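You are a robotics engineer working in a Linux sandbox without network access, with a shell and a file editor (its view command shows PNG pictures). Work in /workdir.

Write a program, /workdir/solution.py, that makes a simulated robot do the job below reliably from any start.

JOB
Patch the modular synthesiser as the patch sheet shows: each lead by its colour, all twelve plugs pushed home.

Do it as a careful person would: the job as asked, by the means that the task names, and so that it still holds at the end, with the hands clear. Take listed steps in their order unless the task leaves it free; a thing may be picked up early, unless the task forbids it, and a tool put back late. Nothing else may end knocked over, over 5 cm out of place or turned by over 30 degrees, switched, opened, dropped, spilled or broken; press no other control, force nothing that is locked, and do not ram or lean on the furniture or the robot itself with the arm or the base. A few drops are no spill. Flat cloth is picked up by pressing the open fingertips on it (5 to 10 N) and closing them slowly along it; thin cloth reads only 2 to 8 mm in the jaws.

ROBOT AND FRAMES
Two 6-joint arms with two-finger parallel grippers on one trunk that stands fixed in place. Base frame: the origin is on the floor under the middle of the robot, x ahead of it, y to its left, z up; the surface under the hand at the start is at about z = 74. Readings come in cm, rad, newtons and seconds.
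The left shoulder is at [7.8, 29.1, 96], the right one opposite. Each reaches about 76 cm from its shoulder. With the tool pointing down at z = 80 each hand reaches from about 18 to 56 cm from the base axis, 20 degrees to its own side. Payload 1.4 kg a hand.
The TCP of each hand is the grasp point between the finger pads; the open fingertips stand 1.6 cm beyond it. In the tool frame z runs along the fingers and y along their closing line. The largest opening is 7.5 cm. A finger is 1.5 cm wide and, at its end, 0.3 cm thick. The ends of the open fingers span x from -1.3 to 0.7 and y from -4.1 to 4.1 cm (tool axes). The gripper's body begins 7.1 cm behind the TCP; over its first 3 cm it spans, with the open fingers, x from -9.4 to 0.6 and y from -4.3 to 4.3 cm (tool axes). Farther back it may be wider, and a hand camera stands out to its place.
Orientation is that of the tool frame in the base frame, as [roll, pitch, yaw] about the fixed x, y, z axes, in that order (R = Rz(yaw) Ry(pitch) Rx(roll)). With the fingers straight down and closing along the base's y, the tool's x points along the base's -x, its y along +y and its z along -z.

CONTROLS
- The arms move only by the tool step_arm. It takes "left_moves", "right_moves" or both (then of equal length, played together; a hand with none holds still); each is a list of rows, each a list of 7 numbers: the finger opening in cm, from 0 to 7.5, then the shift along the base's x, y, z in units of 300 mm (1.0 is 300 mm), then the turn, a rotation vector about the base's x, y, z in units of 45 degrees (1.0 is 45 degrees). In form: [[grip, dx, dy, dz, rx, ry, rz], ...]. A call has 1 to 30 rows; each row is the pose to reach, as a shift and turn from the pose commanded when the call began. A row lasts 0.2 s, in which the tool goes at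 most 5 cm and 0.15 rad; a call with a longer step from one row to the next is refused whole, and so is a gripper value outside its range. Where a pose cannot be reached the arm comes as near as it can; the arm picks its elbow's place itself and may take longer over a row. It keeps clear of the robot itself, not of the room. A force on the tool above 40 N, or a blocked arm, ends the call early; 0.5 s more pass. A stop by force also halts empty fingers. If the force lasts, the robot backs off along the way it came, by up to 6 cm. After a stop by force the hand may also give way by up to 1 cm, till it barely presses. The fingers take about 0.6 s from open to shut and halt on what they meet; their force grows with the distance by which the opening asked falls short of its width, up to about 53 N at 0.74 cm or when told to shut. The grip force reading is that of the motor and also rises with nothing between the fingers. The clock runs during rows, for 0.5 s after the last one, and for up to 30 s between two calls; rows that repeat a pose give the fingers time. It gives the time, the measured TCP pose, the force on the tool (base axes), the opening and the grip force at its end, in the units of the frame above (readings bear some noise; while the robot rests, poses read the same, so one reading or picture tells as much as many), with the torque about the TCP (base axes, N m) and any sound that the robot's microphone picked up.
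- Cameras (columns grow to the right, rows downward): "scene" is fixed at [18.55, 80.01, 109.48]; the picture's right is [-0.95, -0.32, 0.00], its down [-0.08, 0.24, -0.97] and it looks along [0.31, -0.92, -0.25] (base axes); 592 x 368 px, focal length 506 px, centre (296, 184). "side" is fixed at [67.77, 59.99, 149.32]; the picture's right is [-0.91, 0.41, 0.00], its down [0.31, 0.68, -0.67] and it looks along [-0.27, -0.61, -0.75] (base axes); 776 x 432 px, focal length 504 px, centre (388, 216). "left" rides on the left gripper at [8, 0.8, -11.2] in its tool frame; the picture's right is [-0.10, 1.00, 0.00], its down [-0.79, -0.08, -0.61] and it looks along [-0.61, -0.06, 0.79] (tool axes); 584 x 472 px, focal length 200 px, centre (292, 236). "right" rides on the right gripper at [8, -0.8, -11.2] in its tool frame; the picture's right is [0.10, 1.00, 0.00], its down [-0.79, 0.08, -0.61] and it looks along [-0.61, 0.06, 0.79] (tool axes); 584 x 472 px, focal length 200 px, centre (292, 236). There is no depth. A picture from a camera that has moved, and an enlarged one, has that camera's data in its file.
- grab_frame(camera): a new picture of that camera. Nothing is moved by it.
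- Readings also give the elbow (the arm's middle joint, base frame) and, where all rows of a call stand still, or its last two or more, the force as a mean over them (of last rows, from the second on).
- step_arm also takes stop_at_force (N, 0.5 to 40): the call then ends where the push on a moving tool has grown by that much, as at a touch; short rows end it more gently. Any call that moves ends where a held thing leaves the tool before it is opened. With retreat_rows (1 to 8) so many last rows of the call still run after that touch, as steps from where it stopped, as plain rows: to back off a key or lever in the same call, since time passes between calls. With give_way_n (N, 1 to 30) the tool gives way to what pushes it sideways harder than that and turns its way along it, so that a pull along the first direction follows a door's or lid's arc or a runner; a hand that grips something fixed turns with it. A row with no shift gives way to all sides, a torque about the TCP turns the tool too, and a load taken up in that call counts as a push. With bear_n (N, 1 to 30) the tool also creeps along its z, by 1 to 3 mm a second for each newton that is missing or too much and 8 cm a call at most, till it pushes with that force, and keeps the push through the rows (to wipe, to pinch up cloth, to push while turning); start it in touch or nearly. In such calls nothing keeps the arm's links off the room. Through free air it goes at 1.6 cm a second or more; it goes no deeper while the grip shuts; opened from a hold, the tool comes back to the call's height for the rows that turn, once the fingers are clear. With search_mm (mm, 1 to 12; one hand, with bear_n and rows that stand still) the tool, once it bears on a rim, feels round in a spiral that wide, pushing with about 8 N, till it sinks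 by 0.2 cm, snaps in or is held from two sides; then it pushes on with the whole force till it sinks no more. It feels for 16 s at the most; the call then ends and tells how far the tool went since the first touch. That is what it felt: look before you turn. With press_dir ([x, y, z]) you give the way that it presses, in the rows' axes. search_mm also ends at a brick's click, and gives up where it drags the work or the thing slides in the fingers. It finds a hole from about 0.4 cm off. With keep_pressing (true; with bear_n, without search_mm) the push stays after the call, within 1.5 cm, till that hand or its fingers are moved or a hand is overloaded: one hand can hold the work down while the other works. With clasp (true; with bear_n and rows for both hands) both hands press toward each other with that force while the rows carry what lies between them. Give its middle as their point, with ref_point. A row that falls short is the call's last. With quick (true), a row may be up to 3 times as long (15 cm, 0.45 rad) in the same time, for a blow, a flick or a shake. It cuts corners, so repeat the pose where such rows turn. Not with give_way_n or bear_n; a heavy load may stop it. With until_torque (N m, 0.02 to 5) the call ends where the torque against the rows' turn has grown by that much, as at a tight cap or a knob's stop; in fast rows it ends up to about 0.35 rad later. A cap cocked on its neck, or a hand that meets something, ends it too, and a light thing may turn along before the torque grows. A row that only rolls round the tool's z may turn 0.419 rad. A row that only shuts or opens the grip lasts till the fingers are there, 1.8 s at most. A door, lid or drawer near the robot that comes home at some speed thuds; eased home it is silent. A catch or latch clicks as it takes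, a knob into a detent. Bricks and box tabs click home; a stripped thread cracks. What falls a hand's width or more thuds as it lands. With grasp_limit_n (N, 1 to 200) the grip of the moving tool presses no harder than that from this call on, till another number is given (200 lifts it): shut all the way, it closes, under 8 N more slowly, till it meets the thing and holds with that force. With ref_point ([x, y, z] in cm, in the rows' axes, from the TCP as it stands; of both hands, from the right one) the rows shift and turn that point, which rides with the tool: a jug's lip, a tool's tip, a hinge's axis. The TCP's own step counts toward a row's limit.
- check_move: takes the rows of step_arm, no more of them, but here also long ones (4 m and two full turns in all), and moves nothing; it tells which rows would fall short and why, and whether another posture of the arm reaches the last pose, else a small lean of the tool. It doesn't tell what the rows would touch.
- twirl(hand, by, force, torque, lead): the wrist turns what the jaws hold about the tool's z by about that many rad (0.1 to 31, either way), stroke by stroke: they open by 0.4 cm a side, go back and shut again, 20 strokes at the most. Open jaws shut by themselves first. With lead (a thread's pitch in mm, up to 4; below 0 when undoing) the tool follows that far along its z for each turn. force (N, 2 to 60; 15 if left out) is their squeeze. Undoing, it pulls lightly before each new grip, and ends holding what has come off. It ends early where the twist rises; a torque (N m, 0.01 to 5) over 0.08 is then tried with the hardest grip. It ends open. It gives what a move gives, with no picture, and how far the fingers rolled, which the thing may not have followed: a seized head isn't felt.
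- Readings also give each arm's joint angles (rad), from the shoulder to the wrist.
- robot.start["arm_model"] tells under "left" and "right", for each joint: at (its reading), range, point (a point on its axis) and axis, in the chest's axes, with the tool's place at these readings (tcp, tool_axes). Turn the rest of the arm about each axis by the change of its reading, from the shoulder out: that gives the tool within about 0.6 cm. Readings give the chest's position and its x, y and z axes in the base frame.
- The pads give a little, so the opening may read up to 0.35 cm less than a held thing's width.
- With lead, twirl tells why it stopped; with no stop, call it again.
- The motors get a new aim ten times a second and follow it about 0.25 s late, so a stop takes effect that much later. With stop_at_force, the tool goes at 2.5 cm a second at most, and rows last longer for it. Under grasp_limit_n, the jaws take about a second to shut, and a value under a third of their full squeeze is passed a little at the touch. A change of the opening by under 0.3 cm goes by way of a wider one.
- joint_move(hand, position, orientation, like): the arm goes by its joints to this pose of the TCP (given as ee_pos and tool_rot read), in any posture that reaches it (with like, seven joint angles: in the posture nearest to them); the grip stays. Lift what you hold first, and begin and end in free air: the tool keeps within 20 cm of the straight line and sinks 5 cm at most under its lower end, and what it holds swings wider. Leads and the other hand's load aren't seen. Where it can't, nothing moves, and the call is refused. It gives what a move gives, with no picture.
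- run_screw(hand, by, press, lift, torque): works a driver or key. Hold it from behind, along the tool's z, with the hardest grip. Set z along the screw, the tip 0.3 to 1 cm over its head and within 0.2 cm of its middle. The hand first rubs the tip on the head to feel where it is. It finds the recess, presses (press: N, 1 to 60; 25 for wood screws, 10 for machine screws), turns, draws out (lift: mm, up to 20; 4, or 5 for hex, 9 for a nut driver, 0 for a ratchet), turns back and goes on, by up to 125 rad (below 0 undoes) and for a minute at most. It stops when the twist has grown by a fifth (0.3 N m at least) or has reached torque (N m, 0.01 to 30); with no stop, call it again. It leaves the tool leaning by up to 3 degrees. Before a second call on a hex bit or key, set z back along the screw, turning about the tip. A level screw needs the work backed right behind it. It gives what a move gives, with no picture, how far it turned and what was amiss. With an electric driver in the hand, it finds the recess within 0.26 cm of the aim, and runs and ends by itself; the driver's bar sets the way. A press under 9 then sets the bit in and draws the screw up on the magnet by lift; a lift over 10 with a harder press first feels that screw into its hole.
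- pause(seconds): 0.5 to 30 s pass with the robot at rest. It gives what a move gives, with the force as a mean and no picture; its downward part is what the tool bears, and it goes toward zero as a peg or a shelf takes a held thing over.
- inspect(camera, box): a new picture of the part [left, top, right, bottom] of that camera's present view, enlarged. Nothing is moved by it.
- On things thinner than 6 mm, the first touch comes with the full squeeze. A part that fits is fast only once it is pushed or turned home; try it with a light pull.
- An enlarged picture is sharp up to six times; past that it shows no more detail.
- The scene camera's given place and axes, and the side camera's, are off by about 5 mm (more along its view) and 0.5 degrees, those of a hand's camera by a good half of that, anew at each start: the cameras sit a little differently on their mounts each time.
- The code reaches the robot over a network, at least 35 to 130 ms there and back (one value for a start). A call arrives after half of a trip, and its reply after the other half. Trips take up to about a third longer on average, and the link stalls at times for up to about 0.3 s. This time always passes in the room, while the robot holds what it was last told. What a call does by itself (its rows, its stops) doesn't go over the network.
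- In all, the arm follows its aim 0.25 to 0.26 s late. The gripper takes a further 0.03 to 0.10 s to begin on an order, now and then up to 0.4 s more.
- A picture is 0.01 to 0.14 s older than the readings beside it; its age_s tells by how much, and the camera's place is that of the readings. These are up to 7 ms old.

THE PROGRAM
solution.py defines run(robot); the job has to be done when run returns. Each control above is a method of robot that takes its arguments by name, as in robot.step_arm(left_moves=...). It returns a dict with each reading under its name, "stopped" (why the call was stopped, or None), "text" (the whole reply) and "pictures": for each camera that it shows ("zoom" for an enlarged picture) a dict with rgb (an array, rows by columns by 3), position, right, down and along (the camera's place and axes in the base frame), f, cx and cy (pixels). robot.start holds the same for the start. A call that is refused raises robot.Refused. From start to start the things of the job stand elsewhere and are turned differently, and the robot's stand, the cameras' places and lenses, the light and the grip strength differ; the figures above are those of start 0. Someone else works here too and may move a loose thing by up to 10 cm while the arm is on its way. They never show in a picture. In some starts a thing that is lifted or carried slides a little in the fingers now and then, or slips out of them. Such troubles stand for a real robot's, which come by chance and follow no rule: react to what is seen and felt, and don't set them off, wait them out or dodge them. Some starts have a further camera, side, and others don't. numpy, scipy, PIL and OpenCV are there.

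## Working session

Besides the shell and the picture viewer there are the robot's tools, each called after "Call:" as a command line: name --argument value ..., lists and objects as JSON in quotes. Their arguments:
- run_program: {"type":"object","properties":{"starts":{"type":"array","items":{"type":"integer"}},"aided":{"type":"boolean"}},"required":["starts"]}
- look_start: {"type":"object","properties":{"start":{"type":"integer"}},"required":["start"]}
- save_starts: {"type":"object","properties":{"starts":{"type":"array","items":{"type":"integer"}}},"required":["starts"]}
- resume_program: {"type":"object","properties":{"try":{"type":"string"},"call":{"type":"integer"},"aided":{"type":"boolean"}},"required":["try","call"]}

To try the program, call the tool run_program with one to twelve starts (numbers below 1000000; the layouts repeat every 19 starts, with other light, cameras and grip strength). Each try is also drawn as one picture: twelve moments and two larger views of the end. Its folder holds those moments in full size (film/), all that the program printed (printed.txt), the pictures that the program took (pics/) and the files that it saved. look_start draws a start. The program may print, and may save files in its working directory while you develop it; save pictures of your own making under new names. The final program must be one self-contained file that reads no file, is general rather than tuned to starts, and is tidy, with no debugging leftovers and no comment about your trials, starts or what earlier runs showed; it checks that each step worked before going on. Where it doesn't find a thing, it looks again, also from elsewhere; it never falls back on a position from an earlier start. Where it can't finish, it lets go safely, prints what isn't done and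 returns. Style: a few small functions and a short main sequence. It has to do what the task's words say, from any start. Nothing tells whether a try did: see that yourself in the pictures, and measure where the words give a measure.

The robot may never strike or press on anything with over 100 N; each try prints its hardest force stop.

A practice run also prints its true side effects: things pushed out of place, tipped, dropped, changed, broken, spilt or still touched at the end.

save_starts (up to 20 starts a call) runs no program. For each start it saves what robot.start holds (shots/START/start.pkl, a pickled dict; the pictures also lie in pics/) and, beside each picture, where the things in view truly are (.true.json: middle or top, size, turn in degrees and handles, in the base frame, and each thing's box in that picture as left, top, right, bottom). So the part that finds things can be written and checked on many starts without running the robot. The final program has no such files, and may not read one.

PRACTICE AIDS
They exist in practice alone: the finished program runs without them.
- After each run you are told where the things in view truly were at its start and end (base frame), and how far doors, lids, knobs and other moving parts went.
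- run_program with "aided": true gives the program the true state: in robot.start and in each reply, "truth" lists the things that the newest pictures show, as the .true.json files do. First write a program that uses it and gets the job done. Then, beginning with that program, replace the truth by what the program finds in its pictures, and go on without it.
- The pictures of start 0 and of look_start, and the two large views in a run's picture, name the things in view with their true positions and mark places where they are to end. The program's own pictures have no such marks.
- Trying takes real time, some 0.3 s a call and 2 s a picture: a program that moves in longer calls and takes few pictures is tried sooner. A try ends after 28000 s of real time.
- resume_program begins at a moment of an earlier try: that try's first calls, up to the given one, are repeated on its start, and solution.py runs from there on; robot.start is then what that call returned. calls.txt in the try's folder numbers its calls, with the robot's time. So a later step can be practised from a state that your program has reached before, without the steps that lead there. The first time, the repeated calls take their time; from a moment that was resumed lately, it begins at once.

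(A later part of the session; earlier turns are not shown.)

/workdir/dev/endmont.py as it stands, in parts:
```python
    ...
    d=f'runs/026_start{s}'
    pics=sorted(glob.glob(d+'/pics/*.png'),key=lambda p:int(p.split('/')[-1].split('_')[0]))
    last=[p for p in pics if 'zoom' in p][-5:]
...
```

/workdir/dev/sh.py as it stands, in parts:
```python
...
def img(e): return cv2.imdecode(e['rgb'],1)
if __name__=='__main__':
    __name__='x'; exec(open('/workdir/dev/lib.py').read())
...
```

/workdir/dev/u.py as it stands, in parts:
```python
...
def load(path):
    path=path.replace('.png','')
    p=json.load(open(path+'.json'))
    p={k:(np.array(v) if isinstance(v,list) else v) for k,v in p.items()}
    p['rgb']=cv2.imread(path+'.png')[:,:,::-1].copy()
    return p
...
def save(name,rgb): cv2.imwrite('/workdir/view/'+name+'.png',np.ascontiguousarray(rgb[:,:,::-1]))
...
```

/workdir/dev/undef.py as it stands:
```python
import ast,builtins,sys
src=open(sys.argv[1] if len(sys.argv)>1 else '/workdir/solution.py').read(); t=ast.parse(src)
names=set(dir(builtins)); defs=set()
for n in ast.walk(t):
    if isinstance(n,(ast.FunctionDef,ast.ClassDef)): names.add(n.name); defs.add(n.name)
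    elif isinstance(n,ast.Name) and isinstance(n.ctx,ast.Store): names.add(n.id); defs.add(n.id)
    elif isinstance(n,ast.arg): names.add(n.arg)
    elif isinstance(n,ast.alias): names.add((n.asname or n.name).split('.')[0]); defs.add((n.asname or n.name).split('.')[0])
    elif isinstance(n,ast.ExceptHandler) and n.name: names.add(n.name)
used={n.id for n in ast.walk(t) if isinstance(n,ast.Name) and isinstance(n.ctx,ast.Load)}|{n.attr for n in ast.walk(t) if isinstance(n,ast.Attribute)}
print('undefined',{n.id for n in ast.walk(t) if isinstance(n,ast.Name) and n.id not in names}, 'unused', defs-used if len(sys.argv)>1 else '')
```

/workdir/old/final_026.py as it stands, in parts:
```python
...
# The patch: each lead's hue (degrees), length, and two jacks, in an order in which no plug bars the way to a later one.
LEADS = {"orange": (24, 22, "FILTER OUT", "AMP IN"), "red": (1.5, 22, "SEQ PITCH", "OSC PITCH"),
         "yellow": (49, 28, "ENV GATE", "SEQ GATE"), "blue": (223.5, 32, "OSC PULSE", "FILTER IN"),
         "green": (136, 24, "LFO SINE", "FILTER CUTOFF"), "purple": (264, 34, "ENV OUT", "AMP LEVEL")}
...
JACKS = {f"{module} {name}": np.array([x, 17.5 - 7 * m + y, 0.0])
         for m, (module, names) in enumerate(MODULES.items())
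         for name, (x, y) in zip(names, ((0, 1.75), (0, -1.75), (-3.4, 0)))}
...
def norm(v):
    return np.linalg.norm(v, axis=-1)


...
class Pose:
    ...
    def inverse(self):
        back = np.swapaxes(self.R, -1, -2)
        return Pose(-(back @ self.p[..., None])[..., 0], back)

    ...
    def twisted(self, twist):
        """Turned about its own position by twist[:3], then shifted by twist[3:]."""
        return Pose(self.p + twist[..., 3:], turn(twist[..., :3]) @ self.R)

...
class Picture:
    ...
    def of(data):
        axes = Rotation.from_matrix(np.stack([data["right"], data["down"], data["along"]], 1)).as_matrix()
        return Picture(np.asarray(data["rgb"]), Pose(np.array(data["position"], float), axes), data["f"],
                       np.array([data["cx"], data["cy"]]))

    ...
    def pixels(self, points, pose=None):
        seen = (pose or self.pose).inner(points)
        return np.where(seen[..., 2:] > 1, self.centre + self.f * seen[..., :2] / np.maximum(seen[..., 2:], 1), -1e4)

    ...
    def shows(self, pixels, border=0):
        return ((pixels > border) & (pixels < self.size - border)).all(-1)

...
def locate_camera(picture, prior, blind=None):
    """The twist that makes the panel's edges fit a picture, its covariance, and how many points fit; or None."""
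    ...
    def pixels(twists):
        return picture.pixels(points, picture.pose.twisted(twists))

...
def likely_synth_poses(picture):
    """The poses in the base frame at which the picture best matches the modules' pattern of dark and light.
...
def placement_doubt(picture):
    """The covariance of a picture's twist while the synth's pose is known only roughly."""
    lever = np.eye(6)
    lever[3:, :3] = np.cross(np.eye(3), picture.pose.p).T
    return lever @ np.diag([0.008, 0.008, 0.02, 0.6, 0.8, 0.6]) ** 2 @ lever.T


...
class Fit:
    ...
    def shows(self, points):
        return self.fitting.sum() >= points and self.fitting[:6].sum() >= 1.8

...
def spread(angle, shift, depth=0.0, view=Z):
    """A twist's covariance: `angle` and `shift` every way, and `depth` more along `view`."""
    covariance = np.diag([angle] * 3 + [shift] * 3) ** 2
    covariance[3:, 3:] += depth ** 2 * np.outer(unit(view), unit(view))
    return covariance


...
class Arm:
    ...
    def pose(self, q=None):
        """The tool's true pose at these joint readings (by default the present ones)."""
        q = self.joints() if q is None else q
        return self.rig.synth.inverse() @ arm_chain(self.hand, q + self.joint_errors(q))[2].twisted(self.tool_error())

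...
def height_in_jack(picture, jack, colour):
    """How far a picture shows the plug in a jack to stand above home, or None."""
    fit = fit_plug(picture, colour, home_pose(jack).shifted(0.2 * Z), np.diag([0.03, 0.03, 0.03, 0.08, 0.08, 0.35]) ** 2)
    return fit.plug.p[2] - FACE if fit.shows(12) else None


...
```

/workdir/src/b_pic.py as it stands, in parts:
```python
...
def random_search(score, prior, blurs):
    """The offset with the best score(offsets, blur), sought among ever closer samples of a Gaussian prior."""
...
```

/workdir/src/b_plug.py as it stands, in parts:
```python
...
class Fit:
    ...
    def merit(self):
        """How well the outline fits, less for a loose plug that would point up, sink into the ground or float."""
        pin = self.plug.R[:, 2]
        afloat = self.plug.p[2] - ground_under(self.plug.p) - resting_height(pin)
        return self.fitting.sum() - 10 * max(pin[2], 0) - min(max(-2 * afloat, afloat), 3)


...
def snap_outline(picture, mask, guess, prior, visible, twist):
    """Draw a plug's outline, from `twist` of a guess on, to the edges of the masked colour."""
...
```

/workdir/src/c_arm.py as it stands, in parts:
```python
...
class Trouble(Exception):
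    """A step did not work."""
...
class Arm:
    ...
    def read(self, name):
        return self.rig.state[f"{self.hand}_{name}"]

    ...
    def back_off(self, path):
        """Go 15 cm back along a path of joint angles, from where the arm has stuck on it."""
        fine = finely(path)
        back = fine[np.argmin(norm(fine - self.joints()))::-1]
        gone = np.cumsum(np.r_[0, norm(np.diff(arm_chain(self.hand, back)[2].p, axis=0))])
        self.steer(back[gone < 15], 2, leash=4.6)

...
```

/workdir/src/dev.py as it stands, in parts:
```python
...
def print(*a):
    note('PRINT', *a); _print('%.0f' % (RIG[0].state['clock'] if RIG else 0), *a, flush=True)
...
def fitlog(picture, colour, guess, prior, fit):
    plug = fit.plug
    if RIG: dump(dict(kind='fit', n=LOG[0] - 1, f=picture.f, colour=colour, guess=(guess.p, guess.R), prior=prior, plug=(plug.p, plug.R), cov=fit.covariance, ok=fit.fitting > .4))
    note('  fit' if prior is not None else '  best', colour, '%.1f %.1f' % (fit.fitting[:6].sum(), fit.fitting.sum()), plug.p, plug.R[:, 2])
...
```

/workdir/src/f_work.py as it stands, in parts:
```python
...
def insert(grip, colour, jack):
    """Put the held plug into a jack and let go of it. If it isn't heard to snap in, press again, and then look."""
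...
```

```bash
cd /workdir; sed -n 1060,1346p solution.py
```

```text
    options = rng.uniform(low, high, (12000 if skew else 3000, 5))
    reach = joint_margin(joint_angles(arm.hand, arm.rig.synth @ grips(options)[1]))
    options = options[(reach > -0.06) & (bonus(options[:, 1]) > -9)][:500]
    if not len(options):
        return None
    for size in (0.2, 0.12, 0.07, 0.04, 0.02):
        best = options[np.argsort(-merits(options)[0])[:8]]
        nearby = best[rng.integers(len(best), size=130)] + size * rng.normal(0, [0.7, 0.8, 1, 1.2, 2], (130, 5))
        options = np.clip(np.vstack([best, nearby]), low, high)
    merit, fault = merits(options)
    k = np.argmax(merit)
    held, tool, back = (value[k] for value in grips(options))
    grip = Grip(arm, plug, held, tool, back, jaw_opening(part, options[k, 2]), part[1], merit[k])
    return grip if fault[k] < (0.05 if firm else 0.45) else None


def close_view(grip):
    """A tool pose a little short of a grip, from which the camera shows most of the plug; and how much that is."""
    arm, side = grip.arm, unit(np.cross(Z, grip.plug.R[:, 2]))
    shifts = grid([5, 3.5, 2.5], [0, 2, 4], [0, -1.5, -3], [0, -1.5, 1.5])
    tools = grip.tool.shifted(shifts @ np.stack([grip.back, Z, *grip.tool.R.T[:2]]))
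    outline = grip.plug.p + grid([-2.2, -1.2, -0.2, 0.6, 1.3], [-0.5, 0.5]) @ np.stack([grip.plug.R[:, 2], side])
    gaps = clearances(arm, tools, grip.opening, stand=stand_behind(grip.plug)).min(1)
    shown, margin = share_in_view(arm, tools, outline), joint_margin(arm.joints_for(tools))
    merit = 6 * shown - 0.25 * norm(shifts - shifts[0]) + 3 * np.minimum(gaps, 1.5) + 20 * np.minimum(margin, 0.01)
    best = np.argmax(merit)
    return tools[best], shown[best]


def panel_view(arm):
    """A raised tool pose, in much the present posture, from which the camera shows the panel."""
    q = arm.joints() + grid([-0.15, 0, 0.15], [-0.1, -0.2, -0.3, -0.45], [0, 0.2, 0.4], [-0.15, 0, 0.2], [0], [0])
    tools = arm.pose(limited(q, EASY_LOW, EASY_HIGH))
    panel = share_in_view(arm, tools, np.array(list(JACKS.values())) + 0.1 * Z)
    merit = (10 * np.minimum(panel, 0.5) + np.minimum(clearances(arm, tools).min(1), 3) - 2 * brushing(arm, tools)
             + 0.3 * np.minimum(arm.camera(tools).p[:, 2], 10) - 2 * norm(q - arm.joints()))
    return tools[np.argmax(merit)]


def best_seat(arm, held, jack):
    """The best of a held plug's poses when it is home in a jack, and its merit."""
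    plugs = spun(home_pose(jack), np.radians(np.arange(0, 360, 6)))
    tools = plugs @ held.inverse()
    ahead = unit(tools.R[..., 2] * [1, 1, 0])
    plugs, tools, ahead = (values[ahead[:, 0] > 0] for values in (plugs, tools, ahead))
    margin = np.min([joint_margin(arm.joints_for(tools.shifted(by))) for by in (0 * Z, 6 * Z, -4 * ahead)]
                    + [joint_margin(arm.pushing_aim(tools, 18)) + 0.1], 0)
    gap = clearances(arm, tools, spare=jack)[:, TIPS:].min(1)
    merit = 4 * np.minimum(margin, 0.2) + 2 * np.minimum(gap - 0.9, 0) - 2 * brushing(arm, tools) + 0.8 * ahead[:, 0]
    merit -= 20 * ((margin < 0.01) | (gap < 0.1)) + 20 * np.maximum(-margin, 0)
    return plugs[np.argmax(merit)], merit.max()


def inserting_grips(arm, plugs, jack, spare=None):
    """For each plug, the best grip with which the arm can both take it and push it into the jack, or None."""
    angles = np.radians([25, 40, 50, 57, 63, 68])
    worth = np.array([best_seat(arm, held_plug(angle, 0.55), jack)[1] for angle in angles])
    worth = np.where(worth > -15, worth - 3 * (angles - np.radians(48)) ** 2, -200)
    skew = 0.45 if arm.rig.carries and not spare else 0
    return [best_grip(arm, plug, angles[[0, -1]], skew, lambda angle: np.interp(angle, angles, worth), BODY, True, spare)
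            for plug in plugs]


def carrying_grips(arm, plug):
    """The best grips on a plug's body, on its neck and on its pin, each if there is one."""
    grips = (best_grip(arm, plug, (-2.6, 2.6), 0.9, lambda angle: -20.0 * (abs(angle) < 0.4)),
             best_grip(arm, plug, (-1.6, 2.4), 0.5, lambda angle: -20.0 * (abs(angle) < 0.4) - 0.8, NECK),
             best_grip(arm, plug, (2.0, 2.6), 0.4, lambda angle: 0 * angle - 1.8, PIN))
    return [grip for grip in grips if grip]


def reach_merit(arm, tools):
    return np.interp(joint_margin(arm.joints_for(tools)), (-0.11, -0.1, 0, 0.2), (-40, -2.5, 0, 0.8))


def ease(arm, tools):
    """The merit of tool poses: within reach, and clear of the room and the leads."""
    gap = clearances(arm, tools)[:, TIPS:].min(1)
    return reach_merit(arm, tools) + 6 * np.minimum(gap - 0.5, 0) - 2 * brushing(arm, tools) - treading(arm, tools)


def places_by_jack(jack, length):
    """Places on the table and headings for a lead's second plug, drawn out from the first one's jack; their merits."""
    slack, yaw, bend = grid([5, 7, 9, 11], np.radians(np.arange(100, 261, 5)), np.arange(-2, 3) * 0.35).T
    places, sprung = (JACKS[jack] + reach * heading(yaw) for reach in (length - slack[:, None], length - 3))
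    merit = np.interp(places[:, 0], (-26, -18.5, -10, -9), (-20, 0, -1.5, -20)) + 0.6 * np.minimum(sprung[:, 0] + 21, 0)
    return places, heading(yaw + bend), merit + np.interp(slack, (5, 7, 11), (-1, 0, -1.2)) - 1.5 * abs(bend)


def places_in_lane(rig, colour):
    """The same for a loose lead. It is to lie along the synth's front, inside those that are plugged in before it."""
    (_, length, *jacks), rank = LEADS[colour], list(LEADS).index(colour)
    x, y, yaw = grid(np.arange(-18, -9), np.arange(-23, 24, 2), np.radians(np.r_[-98:-81:4, 82:99:4])).T
    places = np.stack([x, y, 0 * x], 1)
    cables = places[:, None] - np.linspace(0, length + 8, 7)[:, None] * heading(yaw)[:, None]
    aside = cables[..., 1].mean(1) - np.mean([JACKS[jack][1] for jack in jacks])
    apart = np.minimum(gap_to_leads(rig, cables, list(LEADS)[:rank])[0], 2).mean(1)
    merit = (apart - 0.1 * abs(aside) - 0.1 * abs(x + 16 - rank)
             - 0.5 * abs(cables[:, -1, 0] + 13 - 0.75 * rank) - np.maximum(abs(cables[:, -1, 1]) - 23, 0))
    return places, heading(yaw), merit - 2


def regrips(rig, colour):
    """Arms, and their tools' poses in a lying plug's frame, with which that plug could be put into a free jack."""
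    free = [jack for jack in LEADS[colour][2:] if jack not in rig.seated]
    holds = [(arm, held_plug(angle, 0.5)) for arm in rig.arms for angle in np.radians([57, 63, 68])]
    return [(arm, Pose(0 * Z, turn(roll * Z)) @ held.inverse()) for arm, held in holds
            if any(best_seat(arm, held, jack)[1] > -15 for jack in free) for roll in (-0.2, 0, 0.2)]


def best_place(grip, colour):
    """Where to lay a held plug, clear of other leads, so that it can be taken again for inserting; and the merit."""
    arm, rig = grip.arm, grip.arm.rig
    jacks = rig.jacks_of(colour)
    places, pins, merit = places_by_jack(jacks[0], LEADS[colour][1]) if jacks else places_in_lane(rig, colour)
    places[:, 2] = TABLE + PLUG_RADIUS
    plugs = Pose(places, np.stack([Z + 0 * pins, np.cross(pins, Z), pins], -1))
    apart = gap_to_leads(rig, plugs.outer(np.outer([-1, 0.7], Z)), [other for other in LEADS if other != colour])[0]
    merit += 1.3 * np.minimum(apart.min(1), 2.2) - np.maximum(abs(places[:, 1]) - 23, 0)
    each, dips = np.repeat(np.arange(len(places)), 3), np.tile([0, 0.3, 0.6], len(places))
    laid = plugs[each] @ Pose(0 * Z, turn(np.outer(-dips, Y)) @ turn(np.pi * Z * (grip.held.R[0, 2] < 0)))
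    laid = laid.shifted(np.outer(resting_height(laid.R[..., 2]) - PLUG_RADIUS, Z))
    tools, merit, grips = laid @ grip.held.inverse(), merit[each] - 3 * dips, regrips(rig, colour)

    def again(measure, plugs):
        merits = [measure(other, plugs @ tool) - (other is not arm) for other, tool in grips]
        return np.max(merits + [np.full(len(plugs.p), -7)], 0)

    some = np.argsort(-merit - reach_merit(arm, tools) - again(reach_merit, plugs)[each])[:200]
    merit = merit[some] + ease(arm, tools[some]) + again(ease, plugs[each[some]])
    merit += rig.random.normal(0, 0.3 * rig.carries, len(merit))
    return laid[some[np.argmax(merit)]], merit.max()


# ---------------------------------------------------------------- finding things

PARKED = np.array([0.6, -0.4, 1.2, 1.0, 0, 0])


def synth_sightings(rig):
    """Each fit of the panel to a fixed camera's picture: how many points fit, the synth's pose, the camera, its view."""
    for camera in (name for name in ("scene", "side") if name in rig.robot.start["pictures"]):
        view = Picture.of(rig.call("grab_frame", camera=camera)["pictures"][camera])
        for rough in chain([rig.synth] if rig.synth else [], likely_synth_poses(view)):
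            seen = replace(view, pose=rough.inverse() @ view.pose)
            picture = rig.photograph(camera, seen, 0 * Z, 15)
            found = locate_camera(picture, placement_doubt(picture))
            if found:
                seen.pose = seen.pose.twisted(found[0])
                seen.white = grey_tint(seen)
                synth = view.pose @ seen.pose.inverse()
                yield found[2], flat_pose(*synth.p[:2], np.arctan2(synth.R[1, 0], synth.R[0, 0])), camera, seen


def find_synth(rig):
    """Find the synth with a fixed camera, or check that it still stands where it was found."""
    if rig.busy:
        park(rig.busy)
    best, ends = 0, np.outer([-20, 20], Y)
    known = rig.synth
    for count, synth, *fixed in synth_sightings(rig):
        if count > 1.3 * best:
            best, rig.fixed = count, fixed
            found = known if known and norm(synth.outer(ends) - known.outer(ends)).max() < 1 else synth
        if count > 300:
            break
    if best:
        rig.synth = found
    return best > 0


def go(arm, goal, **limits):
    """Bring an arm's tool to a pose in free air, after parking the other arm."""
    rig = arm.rig
    if rig.busy not in (None, arm):
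        park(rig.busy)
    rig.busy = arm
    arm.follow(plan_way(arm, goal, **limits), hold=2)


def park(arm):
    q = PARKED * [1 if arm.hand == "left" else -1, 1, 1, 1, 1, 1]
    arm.follow(plan_way(arm, arm.pose(q)) if arm is arm.rig.busy else [q])
    arm.rig.busy = None


def survey(rig, targets, eye, arms):
    """Look at the targets from about `eye` with one of the arms; gives that arm and its picture."""
    for attempt in range(4):
        if attempt == 2:
            find_synth(rig)
        for arm in arms:
            arm.opening = OPEN
        views = [(arm, *plan_view(arm, targets, eye)) for arm in arms]
        arm, tool, merit = max(views, key=lambda view: view[2] + 2 * (view[0] is rig.busy))
        if tool:
            go(arm, tool)
            picture, located = arm.look()
            if located:
                return arm, picture
        eye = eye * [0.8, 0.7, 1]
    raise Trouble("the hand's camera doesn't show the panel")


def fit_from_side(rig, colour, plug, covariance):
    """A plug's pose as the fixed camera sees it, or None if that doesn't show its front end."""
    camera, view = rig.fixed
    if not view.shows(view.pixels(plug.p[None]), 10)[0]:
        return None
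    fit = fit_plug(rig.photograph(camera, view, plug.p, 3), colour, plug, covariance)
    return fit.plug if fit.shows(6) else None


def without_plugged(rig, picture, colour):
    """The picture with a lead's plugged plugs painted grey, so that they aren't taken for loose ones."""
    rgb, ring = picture.rgb.copy(), heading(np.arange(12) * np.pi / 6)
    hull = np.vstack([radius * ring + height * Z for radius, height in ((0.8, 0), (0.8, 2.3), (0.45, 3.5))])
    for jack in rig.jacks_of(colour):
        pixels = picture.pixels(JACKS[jack] + hull)
        if pixels.min() > -1e4:
            cv2.fillConvexPoly(rgb, cv2.convexHull(np.int32(pixels)), (128, 128, 128))
    return replace(picture, rgb=rgb)


def locate_plug(arm, colour, rough, seen_before=False):
    """The pose of a loose plug that the hand's camera shows near a rough pose, or None."""
    picture, doubt = without_plugged(arm.rig, arm.zoom(rough.p, 4), colour), np.sqrt(0.02 + arm.camera_doubt()[5, 5])

    def convinces(fit):
        agrees = seen_before and norm(fit.plug.p - rough.p) < 1 and norm(fit.plug.R[:, 2] - rough.R[:, 2]) < 0.25
        return (fit.shows(13 if agrees else 17) or fit.fitting.sum() >= 20) and stands_out(picture, colour, fit.plug)

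    for guesses in (guess_plugs(picture, colour)[:2], [rough]):
        fits = [fit_loose_plug(picture, colour, guess, doubt, rough if seen_before else None) for guess in guesses]
        plugs = [fit.plug for fit in fits if convinces(fit)]
        if plugs:
            plug = min(plugs, key=lambda plug: norm(plug.p - rough.p))
            return plug.shifted(max(TABLE + PLUG_RADIUS - plug.p[2], 0) * Z)
    return None


def note_leads(rig, picture):
    """Remember where the leads lie on the table before the synth. Their thick parts are plugs, which stand higher."""
    xs, ys = np.arange(-23, -6.3, 0.15), np.arange(-24.5, 24.5, 0.15)
    points = grid(xs, ys, [TABLE + 0.4]).reshape(len(xs), len(ys), 3)
    for colour in LEADS:
        seen = sample(colour_mask(picture, colour, strict=True), picture.pixels(points)) > 0.5
        thick = cv2.morphologyEx(np.uint8(seen), cv2.MORPH_OPEN, cv2.getStructuringElement(cv2.MORPH_ELLIPSE, (6, 6)))
        rig.lying[colour] = (points + 0.8 * thick[..., None] * Z)[seen]


def lies_behind(rig, colour, plugs):
    return not rig.jacks_of(colour) and any(plug.p[0] > 2 for plug in plugs)


def find_loose_plugs(rig, colour):
    """Look before the synth and behind it, from ever other places, for the loose plugs of a lead."""
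    plugged = rig.jacks_of(colour)
    for attempt in range(6):
        behind = attempt % 2 and (attempt > 1 or not plugged)
        targets = grid([10.5, 14, 18] if behind else np.arange(-23, 2, 3), np.arange(-24, 25, 4), [TABLE + 1])
        targets[box_distance(targets, *CASE) < 0, 2] = 1
        for jack in plugged:
            targets = targets[norm(targets - JACKS[jack]) < LEADS[colour][1] + 4]
        aside = rig.random.normal(0, [2, 5, 1]) * min(rig.failures + attempt // 2, 2)
        arm, picture = survey(rig, targets, aside + [2 if behind else -16, targets[:, 1].mean(), 26], rig.arms)
        if not behind:
            note_leads(rig, picture)
        plugs = []
        for guess in guess_plugs(without_plugged(rig, picture, colour), colour)[:4]:
            plug = len(plugs) + len(plugged) < 2 and locate_plug(arm, colour, guess)
            if plug and all(norm(plug.p - other.p) > 2 for other in plugs):
                plugs.append(plug)
        if plugs and (attempt or not lies_behind(rig, colour, plugs)):
            return plugs
    raise Trouble(f"no loose {colour} plug is in view")


def height_in_jack(picture, jack, colour):
    """How far a picture shows the plug in a jack to stand above home, or None."""
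    fit = fit_plug(picture, colour, home_pose(jack).shifted(0.2 * Z), np.diag([0.03, 0.03, 0.03, 0.08, 0.08, 0.35]) ** 2)
    return fit.plug.p[2] - FACE if fit.shows(12) else None


def plug_heights(rig, jacks):
    """How far the plug in each of these jacks stands above home; None for one that no view shows there."""
```

```bash
cd /workdir; ls shots | tr '\n' ' '; ls shots/0 shots/0/pics; python3 - <<'E'
import json,glob
d=json.load(open(glob.glob('shots/0/pics/*side.true.json')[0]))
print(json.dumps(d)[:2500])
E
```

```text
0 1 10 100 101 102 103 104 106 107 108 109 11 110 111 112 113 114 115 12 13 14 15 16 17 18 2 3 4 5 6 7 8 9 95 96 97 98 99 shots/0:
pics
start.pkl

shots/0/pics:
000_left.json
000_left.png
000_left.true.json
000_right.json
000_right.png
000_right.true.json
000_scene.json
000_scene.png
000_scene.true.json
000_side.json
000_side.png
000_side.true.json
{"time_s": 0.0, "things": [{"name": "red patch lead", "centre": [33.1, 4.4, 74.3], "corners": [[33.1, -6.6, 74.6], [33.1, -6.6, 74.6], [33.0, 15.4, 74.6], [33.0, 15.4, 74.6]], "top_z": 74.6, "box": [408, 187, 461, 264]}, {"name": "red plug", "centre": [33.0, 17.6, 74.6], "size": [1.2, 1.2, 4.8], "yaw": 1.0, "tilt": 90, "foot_top_z": [73.9, 75.3], "box": [459, 263, 475, 284]}, {"name": "red plug", "centre": [33.1, -8.8, 74.6], "size": [1.2, 1.2, 4.8], "yaw": 180.0, "tilt": 90, "foot_top_z": [73.9, 75.3], "box": [398, 173, 410, 189]}, {"name": "yellow patch lead", "centre": [36.3, -0.7, 74.3], "corners": [[35.5, -14.7, 74.6], [37.3, 13.2, 74.6], [37.3, 13.2, 74.6], [35.5, -14.7, 74.6]], "top_z": 74.6, "box": [381, 167, 435, 263]}, {"name": "yellow plug", "centre": [37.4, 15.4, 74.6], "size": [1.2, 1.2, 4.8], "yaw": 176.0, "tilt": 90, "foot_top_z": [73.9, 75.3], "box": [433, 262, 446, 283]}, {"name": "yellow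 plug", "centre": [35.4, -16.9, 74.6], "size": [1.2, 1.2, 4.8], "yaw": -3.0, "tilt": 90, "foot_top_z": [73.9, 75.3], "box": [374, 153, 383, 168]}, {"name": "blue patch lead", "centre": [39.9, 3.8, 74.3], "corners": [[40.3, -12.2, 74.6], [40.3, -12.2, 74.6], [39.7, 19.8, 74.6], [39.7, 19.8, 74.6]], "top_z": 74.6, "box": [365, 180, 440, 295]}, {"name": "blue plug", "centre": [39.6, 22.0, 74.6], "size": [1.2, 1.2, 4.8], "yaw": -179.0, "tilt": 90, "foot_top_z": [73.9, 75.3], "box": [438, 294, 454, 317]}, {"name": "blue plug", "centre": [40.4, -14.4, 74.6], "size": [1.2, 1.2, 4.8], "yaw": 2.0, "tilt": 90, "foot_top_z": [73.9, 75.3], "box": [356, 167, 367, 181]}, {"name": "green patch lead", "centre": [70.3, 8.0, 74.3], "corners": [[70.2, -4.0, 74.6], [70.2, -4.0, 74.6], [70.2, 20.0, 74.6], [70.2, 20.0, 74.6]], "top_z": 74.6, "box": [233, 255, 270, 364]}, {"name": "green plug", "centre": [70.2, 22.2, 74.6], "size": [1.2, 1.2, 4.8], "yaw": 0.0, "tilt": 90, "foot_top_z": [73.9, 75.3], "box": [267, 363, 278, 392]}, {"name": "green plug", "centre": [70.2, -6.2, 74.6], "size": [1.2, 1.2, 4.8], "yaw": 180.0, "tilt": 90, "foot_top_z": [73.9, 75.3], "box": [227, 237, 236, 256]}, {"name": "purple patch lead", "centre": [44.5, 6.1, 74.3], "corners": [[44.1, -10.8, 74.6], [44.9, 23.1, 74.6], [44.9, 23.1, 74.6], [44.1, -10.8, 74.6]], "top_z": 74.6, "box": [351, 190, 422, 321]}, {"name": "purple plug", "centre": [44.9, 25.3, 74.6], "size": [1.2, 1.2, 4.8], "yaw": 177.0, "tilt": 90, "foot_top_z": [74.0, 75.2], "box": [421, 320, 435, 346]}, {"name": "purple plug", "centre": [4
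```

```bash
cd /workdir; cat > dev/endheights.py <<'E'
import sys,glob,json,importlib.util
import numpy as np
from PIL import Image
from dataclasses import replace
from multiprocessing import Pool
spec=importlib.util.spec_from_file_location('S','old/final_026.py'); S=importlib.util.module_from_spec(spec); sys.modules['S']=S; spec.loader.exec_module(S)
def load(p):
    d=json.load(open(p[:-4]+'.json')); d['rgb']=np.array(Image.open(p).convert('RGB')); return S.Picture.of(d)
def synth_of(start):
    things=json.load(open(f'shots/{start%19}/pics/000_scene.true.json'))['things']
    t=[t for t in things if 'synth' in t['name']][0]
    return t
def one(d):
    start=int(d.split('start')[-1])
    pics=sorted(glob.glob(d+'/pics/*.png'),key=lambda p:int(p.split('/')[-1].split('_')[0]))
    # synth pose from the first fixed-camera zoom
    view=load([p for p in pics if 'scene' in p][0]); synth=None
    zoom=load([p for p in pics if 'zoom' in p][0])
    for rough in S.likely_synth_poses(view):
        pic=replace(zoom,pose=rough.inverse()@zoom.pose)
        f=S.locate_camera(pic,S.placement_doubt(pic))
        if f and f[2]>200:
            synth=zoom.pose@pic.pose.twisted(f[0]).inverse(); break
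    if synth is None: return start,None
    # the final check: from the last but ... whole hand picture on
    out={j:[] for c in S.LEADS for j in S.LEADS[c][2:]}
    col={j:c for c in S.LEADS for j in S.LEADS[c][2:]}
    tw=None
    for p in pics[-11:]:
        pic=load(p); pic.pose=synth.inverse()@pic.pose
        if 'zoom' not in p:
            f=S.locate_camera(pic,S.spread(0.06,1.8)); tw=f[0] if f else None; at=pic.pose.p
            continue
        if tw is None or S.norm(at-pic.pose.p)>0.3 or pic.pose.p[2]<9: continue
        pic.pose=pic.pose.twisted(tw)
        f=S.locate_camera(pic,S.spread(0.004,0.1))
        if f: pic.pose=pic.pose.twisted(f[0])
        for j in out:
            if pic.shows(pic.pixels(np.array([S.JACKS[j],S.JACKS[j]+3*S.Z])),25).all():
                h=S.height_in_jack(pic,j,col[j])
                if h is not None: out[j].append(round(float(h),2))
    return start,out
if __name__=='__main__':
    with Pool(4) as P:
        for s,o in P.map(one,sorted(glob.glob(f'runs/{sys.argv[1]}_start*'))):
            if o is None: print(s,'no synth'); continue
            rest=[h for j,v in o.items() if j not in('FILTER OUT','AMP IN') for h in v]
            print(s,'FILTER OUT',o['FILTER OUT'],'AMP IN',o['AMP IN'],'| others n',len(rest),'median %.2f min %.2f max %.2f'%(np.median(rest),min(rest),max(rest)) if rest else '')
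E
OMP_NUM_THREADS=1 python3 dev/endheights.py 026
```

```text
247 FILTER OUT [0.03, 0.03] AMP IN [0.02, 0.02] | others n 12 median 0.01 min -0.00 max 0.05
248 FILTER OUT [] AMP IN [] | others n 0 
249 FILTER OUT [0.03] AMP IN [-0.0, 0.04] | others n 10 median 0.03 min 0.02 max 0.10
250 FILTER OUT [0.03] AMP IN [0.0, -0.01] | others n 14 median 0.02 min -0.02 max 0.30
252 FILTER OUT [0.03, 0.03] AMP IN [0.0, 0.01] | others n 12 median 0.03 min 0.01 max 0.06
254 FILTER OUT [0.02] AMP IN [-0.02, 0.01] | others n 14 median 0.02 min -0.02 max 0.05
257 FILTER OUT [] AMP IN [] | others n 1 median 0.21 min 0.21 max 0.21
259 FILTER OUT [0.01] AMP IN [0.02, 0.01, 0.05] | others n 12 median 0.03 min 0.01 max 0.11
260 FILTER OUT [-0.04, 0.04] AMP IN [0.04, -0.03] | others n 14 median 0.01 min -0.03 max 0.04
261 FILTER OUT [-0.01] AMP IN [0.02, 0.04] | others n 11 median 0.02 min -0.00 max 0.09
263 FILTER OUT [0.04, 0.01] AMP IN [0.01, 0.03] | others n 13 median 0.02 min -0.02 max 0.13
264 FILTER OUT [0.1] AMP IN [0.01, 0.01] | others n 18 median 0.02 min 0.01 max 0.13
```

```bash
cd /workdir; python3 - <<'E'
import json,glob
d=json.load(open('shots/0/pics/000_scene.true.json'))
for t in d['things']:
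    if 'plug' not in t['name'] and 'lead' not in t['name']: print(t)
import os
print([ (s,[os.path.basename(p) for p in glob.glob(f'shots/{s}/pics/*.png')].__len__()) for s in range(19)])
E
ls runs | sed 's/_start.*//' | uniq -c | tr '\n' ' '
```

```text
[(0, 4), (1, 4), (2, 4), (3, 4), (4, 4), (5, 4), (6, 4), (7, 4), (8, 4), (9, 4), (10, 4), (11, 4), (12, 4), (13, 4), (14, 4), (15, 4), (16, 4), (17, 4), (18, 4)]
      1 002       1 003       1 004       2 005       1 006       1 007       4 008       1 009       4 010       4 011       6 012       4 013      12 014       8 015       1 016      12 017       1 018      12 019      12 020      12 021      12 023      10 024      12 025      12 026 
```

```bash
cd /workdir; cat > dev/endheights2.py <<'E'
import sys; sys.path.insert(0,'dev')
from endheights import *
for d in sys.argv[1:]:
    pics=sorted(glob.glob(d+'/pics/*.png'),key=lambda p:int(p.split('/')[-1].split('_')[0]))
    view=load([p for p in pics if 'scene' in p][0]); zoom=load([p for p in pics if 'zoom' in p][0])
    for rough in S.likely_synth_poses(view):
        pic=replace(zoom,pose=rough.inverse()@zoom.pose)
        f=S.locate_camera(pic,S.placement_doubt(pic))
        if f and f[2]>200:
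            synth=zoom.pose@pic.pose.twisted(f[0]).inverse(); break
    print(d,synth.p.round(1))
    col={j:c for c in S.LEADS for j in S.LEADS[c][2:]}
    rng=np.random.default_rng(1); tw=None
    for p in pics[-9:]:
        pic=load(p); pic.pose=synth.inverse()@pic.pose
        if 'zoom' not in p:
            best=(0,None)
            for k in range(14):
                t=rng.normal(0,[0.05]*3+[1.5]*3)*(k>0); q=replace(pic,pose=pic.pose.twisted(t))
                f=S.locate_camera(q,S.spread(0.04,1.2))
                if f and f[2]>best[0]: best=(f[2],q.pose.twisted(f[0]))
            tw=best[1]; at=pic.pose.p; print(' ',p.split('/')[-1],best[0]); continue
        if tw is None or S.norm(at-pic.pose.p)>0.3: continue
        pic.pose=tw
        f=S.locate_camera(pic,S.spread(0.004,0.1))
        if f: pic.pose=pic.pose.twisted(f[0])
        o={}
        for j in col:
            if pic.shows(pic.pixels(np.array([S.JACKS[j],S.JACKS[j]+3*S.Z])),25).all():
                h=S.height_in_jack(pic,j,col[j])
                if h is not None: o[j]=round(float(h),2)
        print('    ',p.split('/')[-1],f and f[2],o)
E
OMP_NUM_THREADS=1 python3 dev/endheights2.py runs/026_start248 runs/026_start257
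```

```text
runs/026_start248 [51.8 18.3 80.6]
  717_left.png 79
  737_left.png 151
     738_zoom.png None {}
     739_zoom.png 82 {}
     740_zoom.png 78 {}
     741_zoom.png None {}
  744_left.png 97
     745_zoom.png None {}
     746_zoom.png 49 {}
runs/026_start257 [ 52.5 -16.4  79.3]
  634_right.png 147
     635_zoom.png 57 {'ENV OUT': 0.15}
     636_zoom.png None {}
     637_zoom.png None {}
     638_zoom.png 78 {}
  640_right.png 136
     641_zoom.png 69 {}
```

```bash
cd /workdir; cat > dev/sheets.py <<'E'
# rectified crops of the patch sheet from the hand pictures of one run of each layout
import sys; sys.path.insert(0,'dev')
from endheights import *
import cv2,re
best={}
for d in sorted(glob.glob('runs/02[3-6]_start*')+glob.glob('runs/02[01]_start*')+glob.glob('runs/019_start*')):
    best[int(d.split('start')[-1])%19]=d
print(sorted(best))
ims=[]
for L in range(19):
    im=Image.open(f'shots/{L}/pics/000_scene.png').convert('RGB'); ims.append(im)
W,H=ims[0].size
M=Image.new('RGB',(4*W//1,5*H//1))
for k,im in enumerate(ims): M.paste(im.resize((W,H)),((k%4)*W,(k//4)*H))
M.resize((M.width*3//4,M.height*3//4),Image.LANCZOS).save('tmp/scenes.png')
E
python3 dev/sheets.py
```

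```text
[0, 1, 2, 3, 4, 5, 6, 7, 8, 9, 10, 11, 12, 13, 14, 15, 16, 17, 18]
```

```bash
cd /workdir; python3 - <<'E'
s=open('dev/endheights2.py').read()
s=s.replace("""    for rough in S.likely_synth_poses(view):
        pic=replace(zoom,pose=rough.inverse()@zoom.pose)
        f=S.locate_camera(pic,S.placement_doubt(pic))
        if f and f[2]>200:
            synth=zoom.pose@pic.pose.twisted(f[0]).inverse(); break
""","""    top=0
    for zp in [p for p in pics if 'zoom' in p][:3]:
      zoom=load(zp)
      if S.norm(zoom.pose.p-view.pose.p)>0.5: continue
      for rough in S.likely_synth_poses(view):
        pic=replace(zoom,pose=rough.inverse()@zoom.pose)
        f=S.locate_camera(pic,S.placement_doubt(pic))
        if f and f[2]>top:
            top=f[2]; synth=zoom.pose@pic.pose.twisted(f[0]).inverse()
""")
open('dev/endheights2.py','w').write(s)
E
OMP_NUM_THREADS=1 python3 dev/endheights2.py runs/026_start248 runs/026_start257
```

```text
runs/026_start248 [54.2 -2.7 80.5]
  717_left.png 187
  737_left.png 300
     738_zoom.png 107 {'AMP IN': 0.01, 'FILTER CUTOFF': 0.05}
     739_zoom.png 80 {'SEQ PITCH': 0.02, 'OSC PITCH': 0.03, 'SEQ GATE': 0.01}
     740_zoom.png 109 {'OSC PITCH': 0.03, 'OSC PULSE': 0.02}
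     741_zoom.png 122 {'LFO SINE': 0.03}
  744_left.png 238
     745_zoom.png 70 {'FILTER OUT': 0.01, 'AMP IN': 0.91, 'FILTER IN': 0.01, 'FILTER CUTOFF': 0.01, 'AMP LEVEL': 0.03}
     746_zoom.png 92 {'ENV GATE': 0.03, 'OSC PULSE': 0.02}
runs/026_start257 [54.5  4.5 79.3]
  634_right.png 288
     635_zoom.png 55 {'AMP IN': 0.01, 'FILTER IN': 0.02, 'FILTER CUTOFF': 0.02, 'AMP LEVEL': 0.19}
     636_zoom.png 93 {'SEQ PITCH': 0.02, 'OSC PITCH': 0.03, 'SEQ GATE': 0.07, 'OSC PULSE': 0.02}
     637_zoom.png 107 {'OSC PITCH': 0.03, 'ENV GATE': 0.22, 'OSC PULSE': 0.02, 'ENV OUT': 0.03}
     638_zoom.png 82 {'FILTER IN': 0.02, 'LFO SINE': 0.01, 'FILTER CUTOFF': 0.02}
  640_right.png 252
     641_zoom.png 71 {'FILTER OUT': 0.02, 'AMP IN': 0.02, 'FILTER IN': 0.03, 'FILTER CUTOFF': 0.04}
```

View /workdir/tmp/scenes.png

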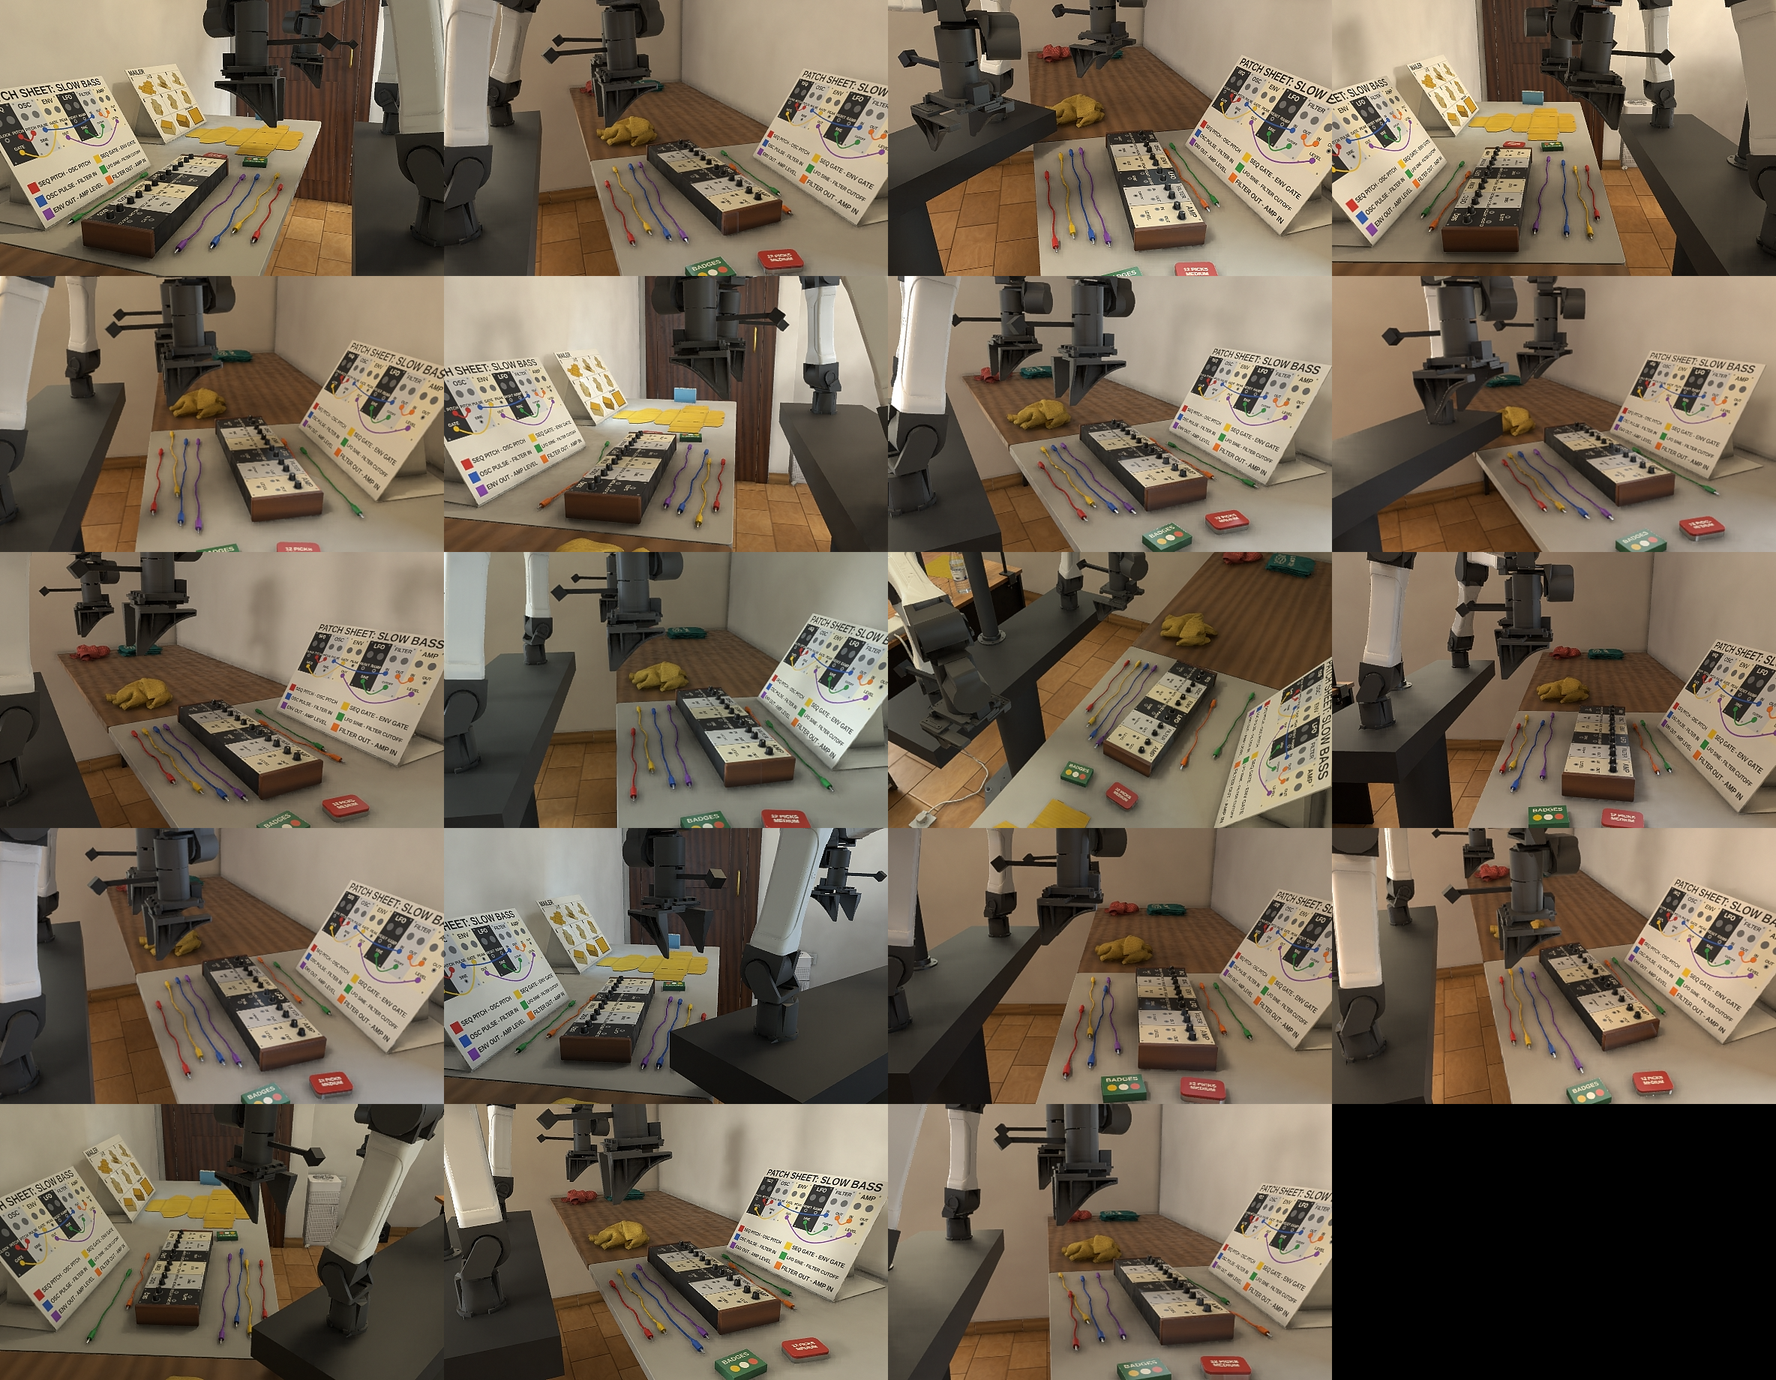

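```bash
cd /workdir; cat dev/final.sh; ls src; grep -n "return fit$" -B4 src/*.py; grep -n "return best$" -B4 src/*.py; grep -n "held up on its way" -B5 src/*.py; tail -c 300 src/a_*.py | cat -A | tail -5; tail -c 300 src/b_*.py | cat -A | tail -5;  head -5 src/b_*.py src/c_*.py
```

```text
#!/bin/bash
cd /workdir; cat src/[a-y]_*.py | grep -v "# DEV$" > solution.py; python3 -m py_compile solution.py; python3 dev/undef.py solution.py; awk 'length>124' solution.py; wc solution.py
a_geom.py
b_pic.py
b_plug.py
c_arm.py
d_plan.py
dev.py
e_find.py
f_work.py
src/b_plug.py-139-        return contrast @ np.where(visible, 1, 0.3) + contrast[:, :6].sum(1) - 0.2 * dot(twists @ inverse, twists)
src/b_plug.py-140-
src/b_plug.py-141-    fit = snap_outline(picture, mask, guess, prior, visible, random_search(score, prior, np.geomspace(0.2, 0.07, 5)))
src/b_plug.py-142-    fitlog(picture, colour, guess, prior, fit)  # DEV
src/b_plug.py:143:    return fit
src/b_plug.py-168-            fits.append((4 - abs(fit.plug.R[2, 2]) / 0.05 - abs(fit.plug.p[2] - flat.p[2]) / (2 * doubt), fit))
src/b_plug.py-169-    note('   starts', ' '.join('%.0f(%.2f,%.1f)' % (m + f.merit(), f.plug.R[2, 2], f.plug.p[2]) for m, f in fits))  # DEV
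src/b_plug.py-170-    best = max(fits, key=lambda item: item[0] + item[1].merit())[1]
src/b_plug.py-171-    fitlog(picture, colour, guess, None, best)  # DEV
src/b_plug.py:172:    return best
src/c_arm.py-204-    def follow(self, path, speed=4.0, hold=1):
src/c_arm.py-205-        """Go through joint angles. From how far the arm then falls short, its load and friction are learnt."""
src/c_arm.py-206-        start, aims = self.joints(), self.leading(path)
src/c_arm.py-207-        if not self.steer(aims, speed, hold, leash=4.6):
src/c_arm.py-208-            self.back_off(np.vstack([start, path]))
src/c_arm.py:209:            raise Trouble(f"the {self.hand} arm was held up on its way")
$
$
def grid(*axes):$
    """Every combination of the values, one a row."""$
    return np.stack(np.meshgrid(*axes, indexing="ij"), -1).reshape(-1, len(axes)).astype(float)$
==> src/b_plug.py <==$
ep the better fit."""$
    guesses = (plug.twisted(np.r_[angle * tool.R[:, 1], 0, 0, 0]) for angle in (0.03, 0.22))$
    fits = (fit_plug(picture, colour, guess, held_spread(tool, plug), BESIDE_JAWS) for guess in guesses)$
    return max(fits, key=lambda fit: fit.fitting.sum() + fit.fitting[:6].sum())$
==> src/b_pic.py <==

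# ---------------------------------------------------------------- pictures

@dataclass
class Picture:

==> src/b_plug.py <==


# ---------------------------------------------------------------- seeing plugs

# Where a plug's outline is looked at: six points on the front face, then a pair on the sides at each z.

==> src/c_arm.py <==


# ---------------------------------------------------------------- the arms

BODY, NECK, PIN = (-0.15, 1.1), (-2.8, 0.45), (2.0, 0.35)  # where the jaws can take a plug: its z, and their width on it
```

```bash
cd /workdir; cmp solution.py old/final_026.py && echo "solution.py unchanged"; diff -rq src old/src_026 && echo "src unchanged"; ls runs | tail -3; grep -n "def why\|held up" src/*.py
```

```text
solution.py unchanged
src unchanged
026_start261
026_start263
026_start264
src/c_arm.py:209:            raise Trouble(f"the {self.hand} arm was held up on its way")
```

```bash
cd /workdir; python3 - <<'E'
def rep(f,a,b):
    s=open(f).read(); assert s.count(a)==1,(f,a,s.count(a)); open(f,'w').write(s.replace(a,b))
rep('src/b_plug.py','''    fit = snap_outline(picture, mask, guess, prior, visible, random_search(score, prior, np.geomspace(0.2, 0.07, 5)))
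    fitlog(picture, colour, guess, prior, fit)  # DEV
    return fit
''','''    return snap_outline(picture, mask, guess, prior, visible, random_search(score, prior, np.geomspace(0.2, 0.07, 5)))
''')
rep('src/b_plug.py','''    best = max(fits, key=lambda item: item[0] + item[1].merit())[1]
    fitlog(picture, colour, guess, None, best)  # DEV
    return best
''','''    return max(fits, key=lambda item: item[0] + item[1].merit())[1]
''')
rep('src/c_arm.py','''            self.back_off(np.vstack([start, path]))
            raise Trouble(f"the {self.hand} arm was held up on its way")
''','''            reason = self.rig.state["stopped"] or "it fell behind its aim"
            self.back_off(np.vstack([start, path]))
            raise Trouble(f"the {self.hand} arm stopped on its way: {reason}")
''')
s=open('src/b_pic.py').read(); open('src/b_pic.py','w').write('\n'+s)
E
bash dev/final.sh; diff old/final_026.py solution.py; grep -n -i -E "start [0-9]|trial|run 0|DEV|debug|open\(" solution.py; cp solution.py old/final_027.py; cp -r src old/src_027
```

```text
undefined set() unused {'__init__', '__getitem__', 'run', '_', '__matmul__'}
 1722 10851 84054 solution.py
190a191
> 
523,524c524
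<     fit = snap_outline(picture, mask, guess, prior, visible, random_search(score, prior, np.geomspace(0.2, 0.07, 5)))
<     return fit
---
>     return snap_outline(picture, mask, guess, prior, visible, random_search(score, prior, np.geomspace(0.2, 0.07, 5)))
550,551c550
<     best = max(fits, key=lambda item: item[0] + item[1].merit())[1]
<     return best
---
>     return max(fits, key=lambda item: item[0] + item[1].merit())[1]
775a775
>             reason = self.rig.state["stopped"] or "it fell behind its aim"
777c777
<             raise Trouble(f"the {self.hand} arm was held up on its way")
---
>             raise Trouble(f"the {self.hand} arm stopped on its way: {reason}")
```

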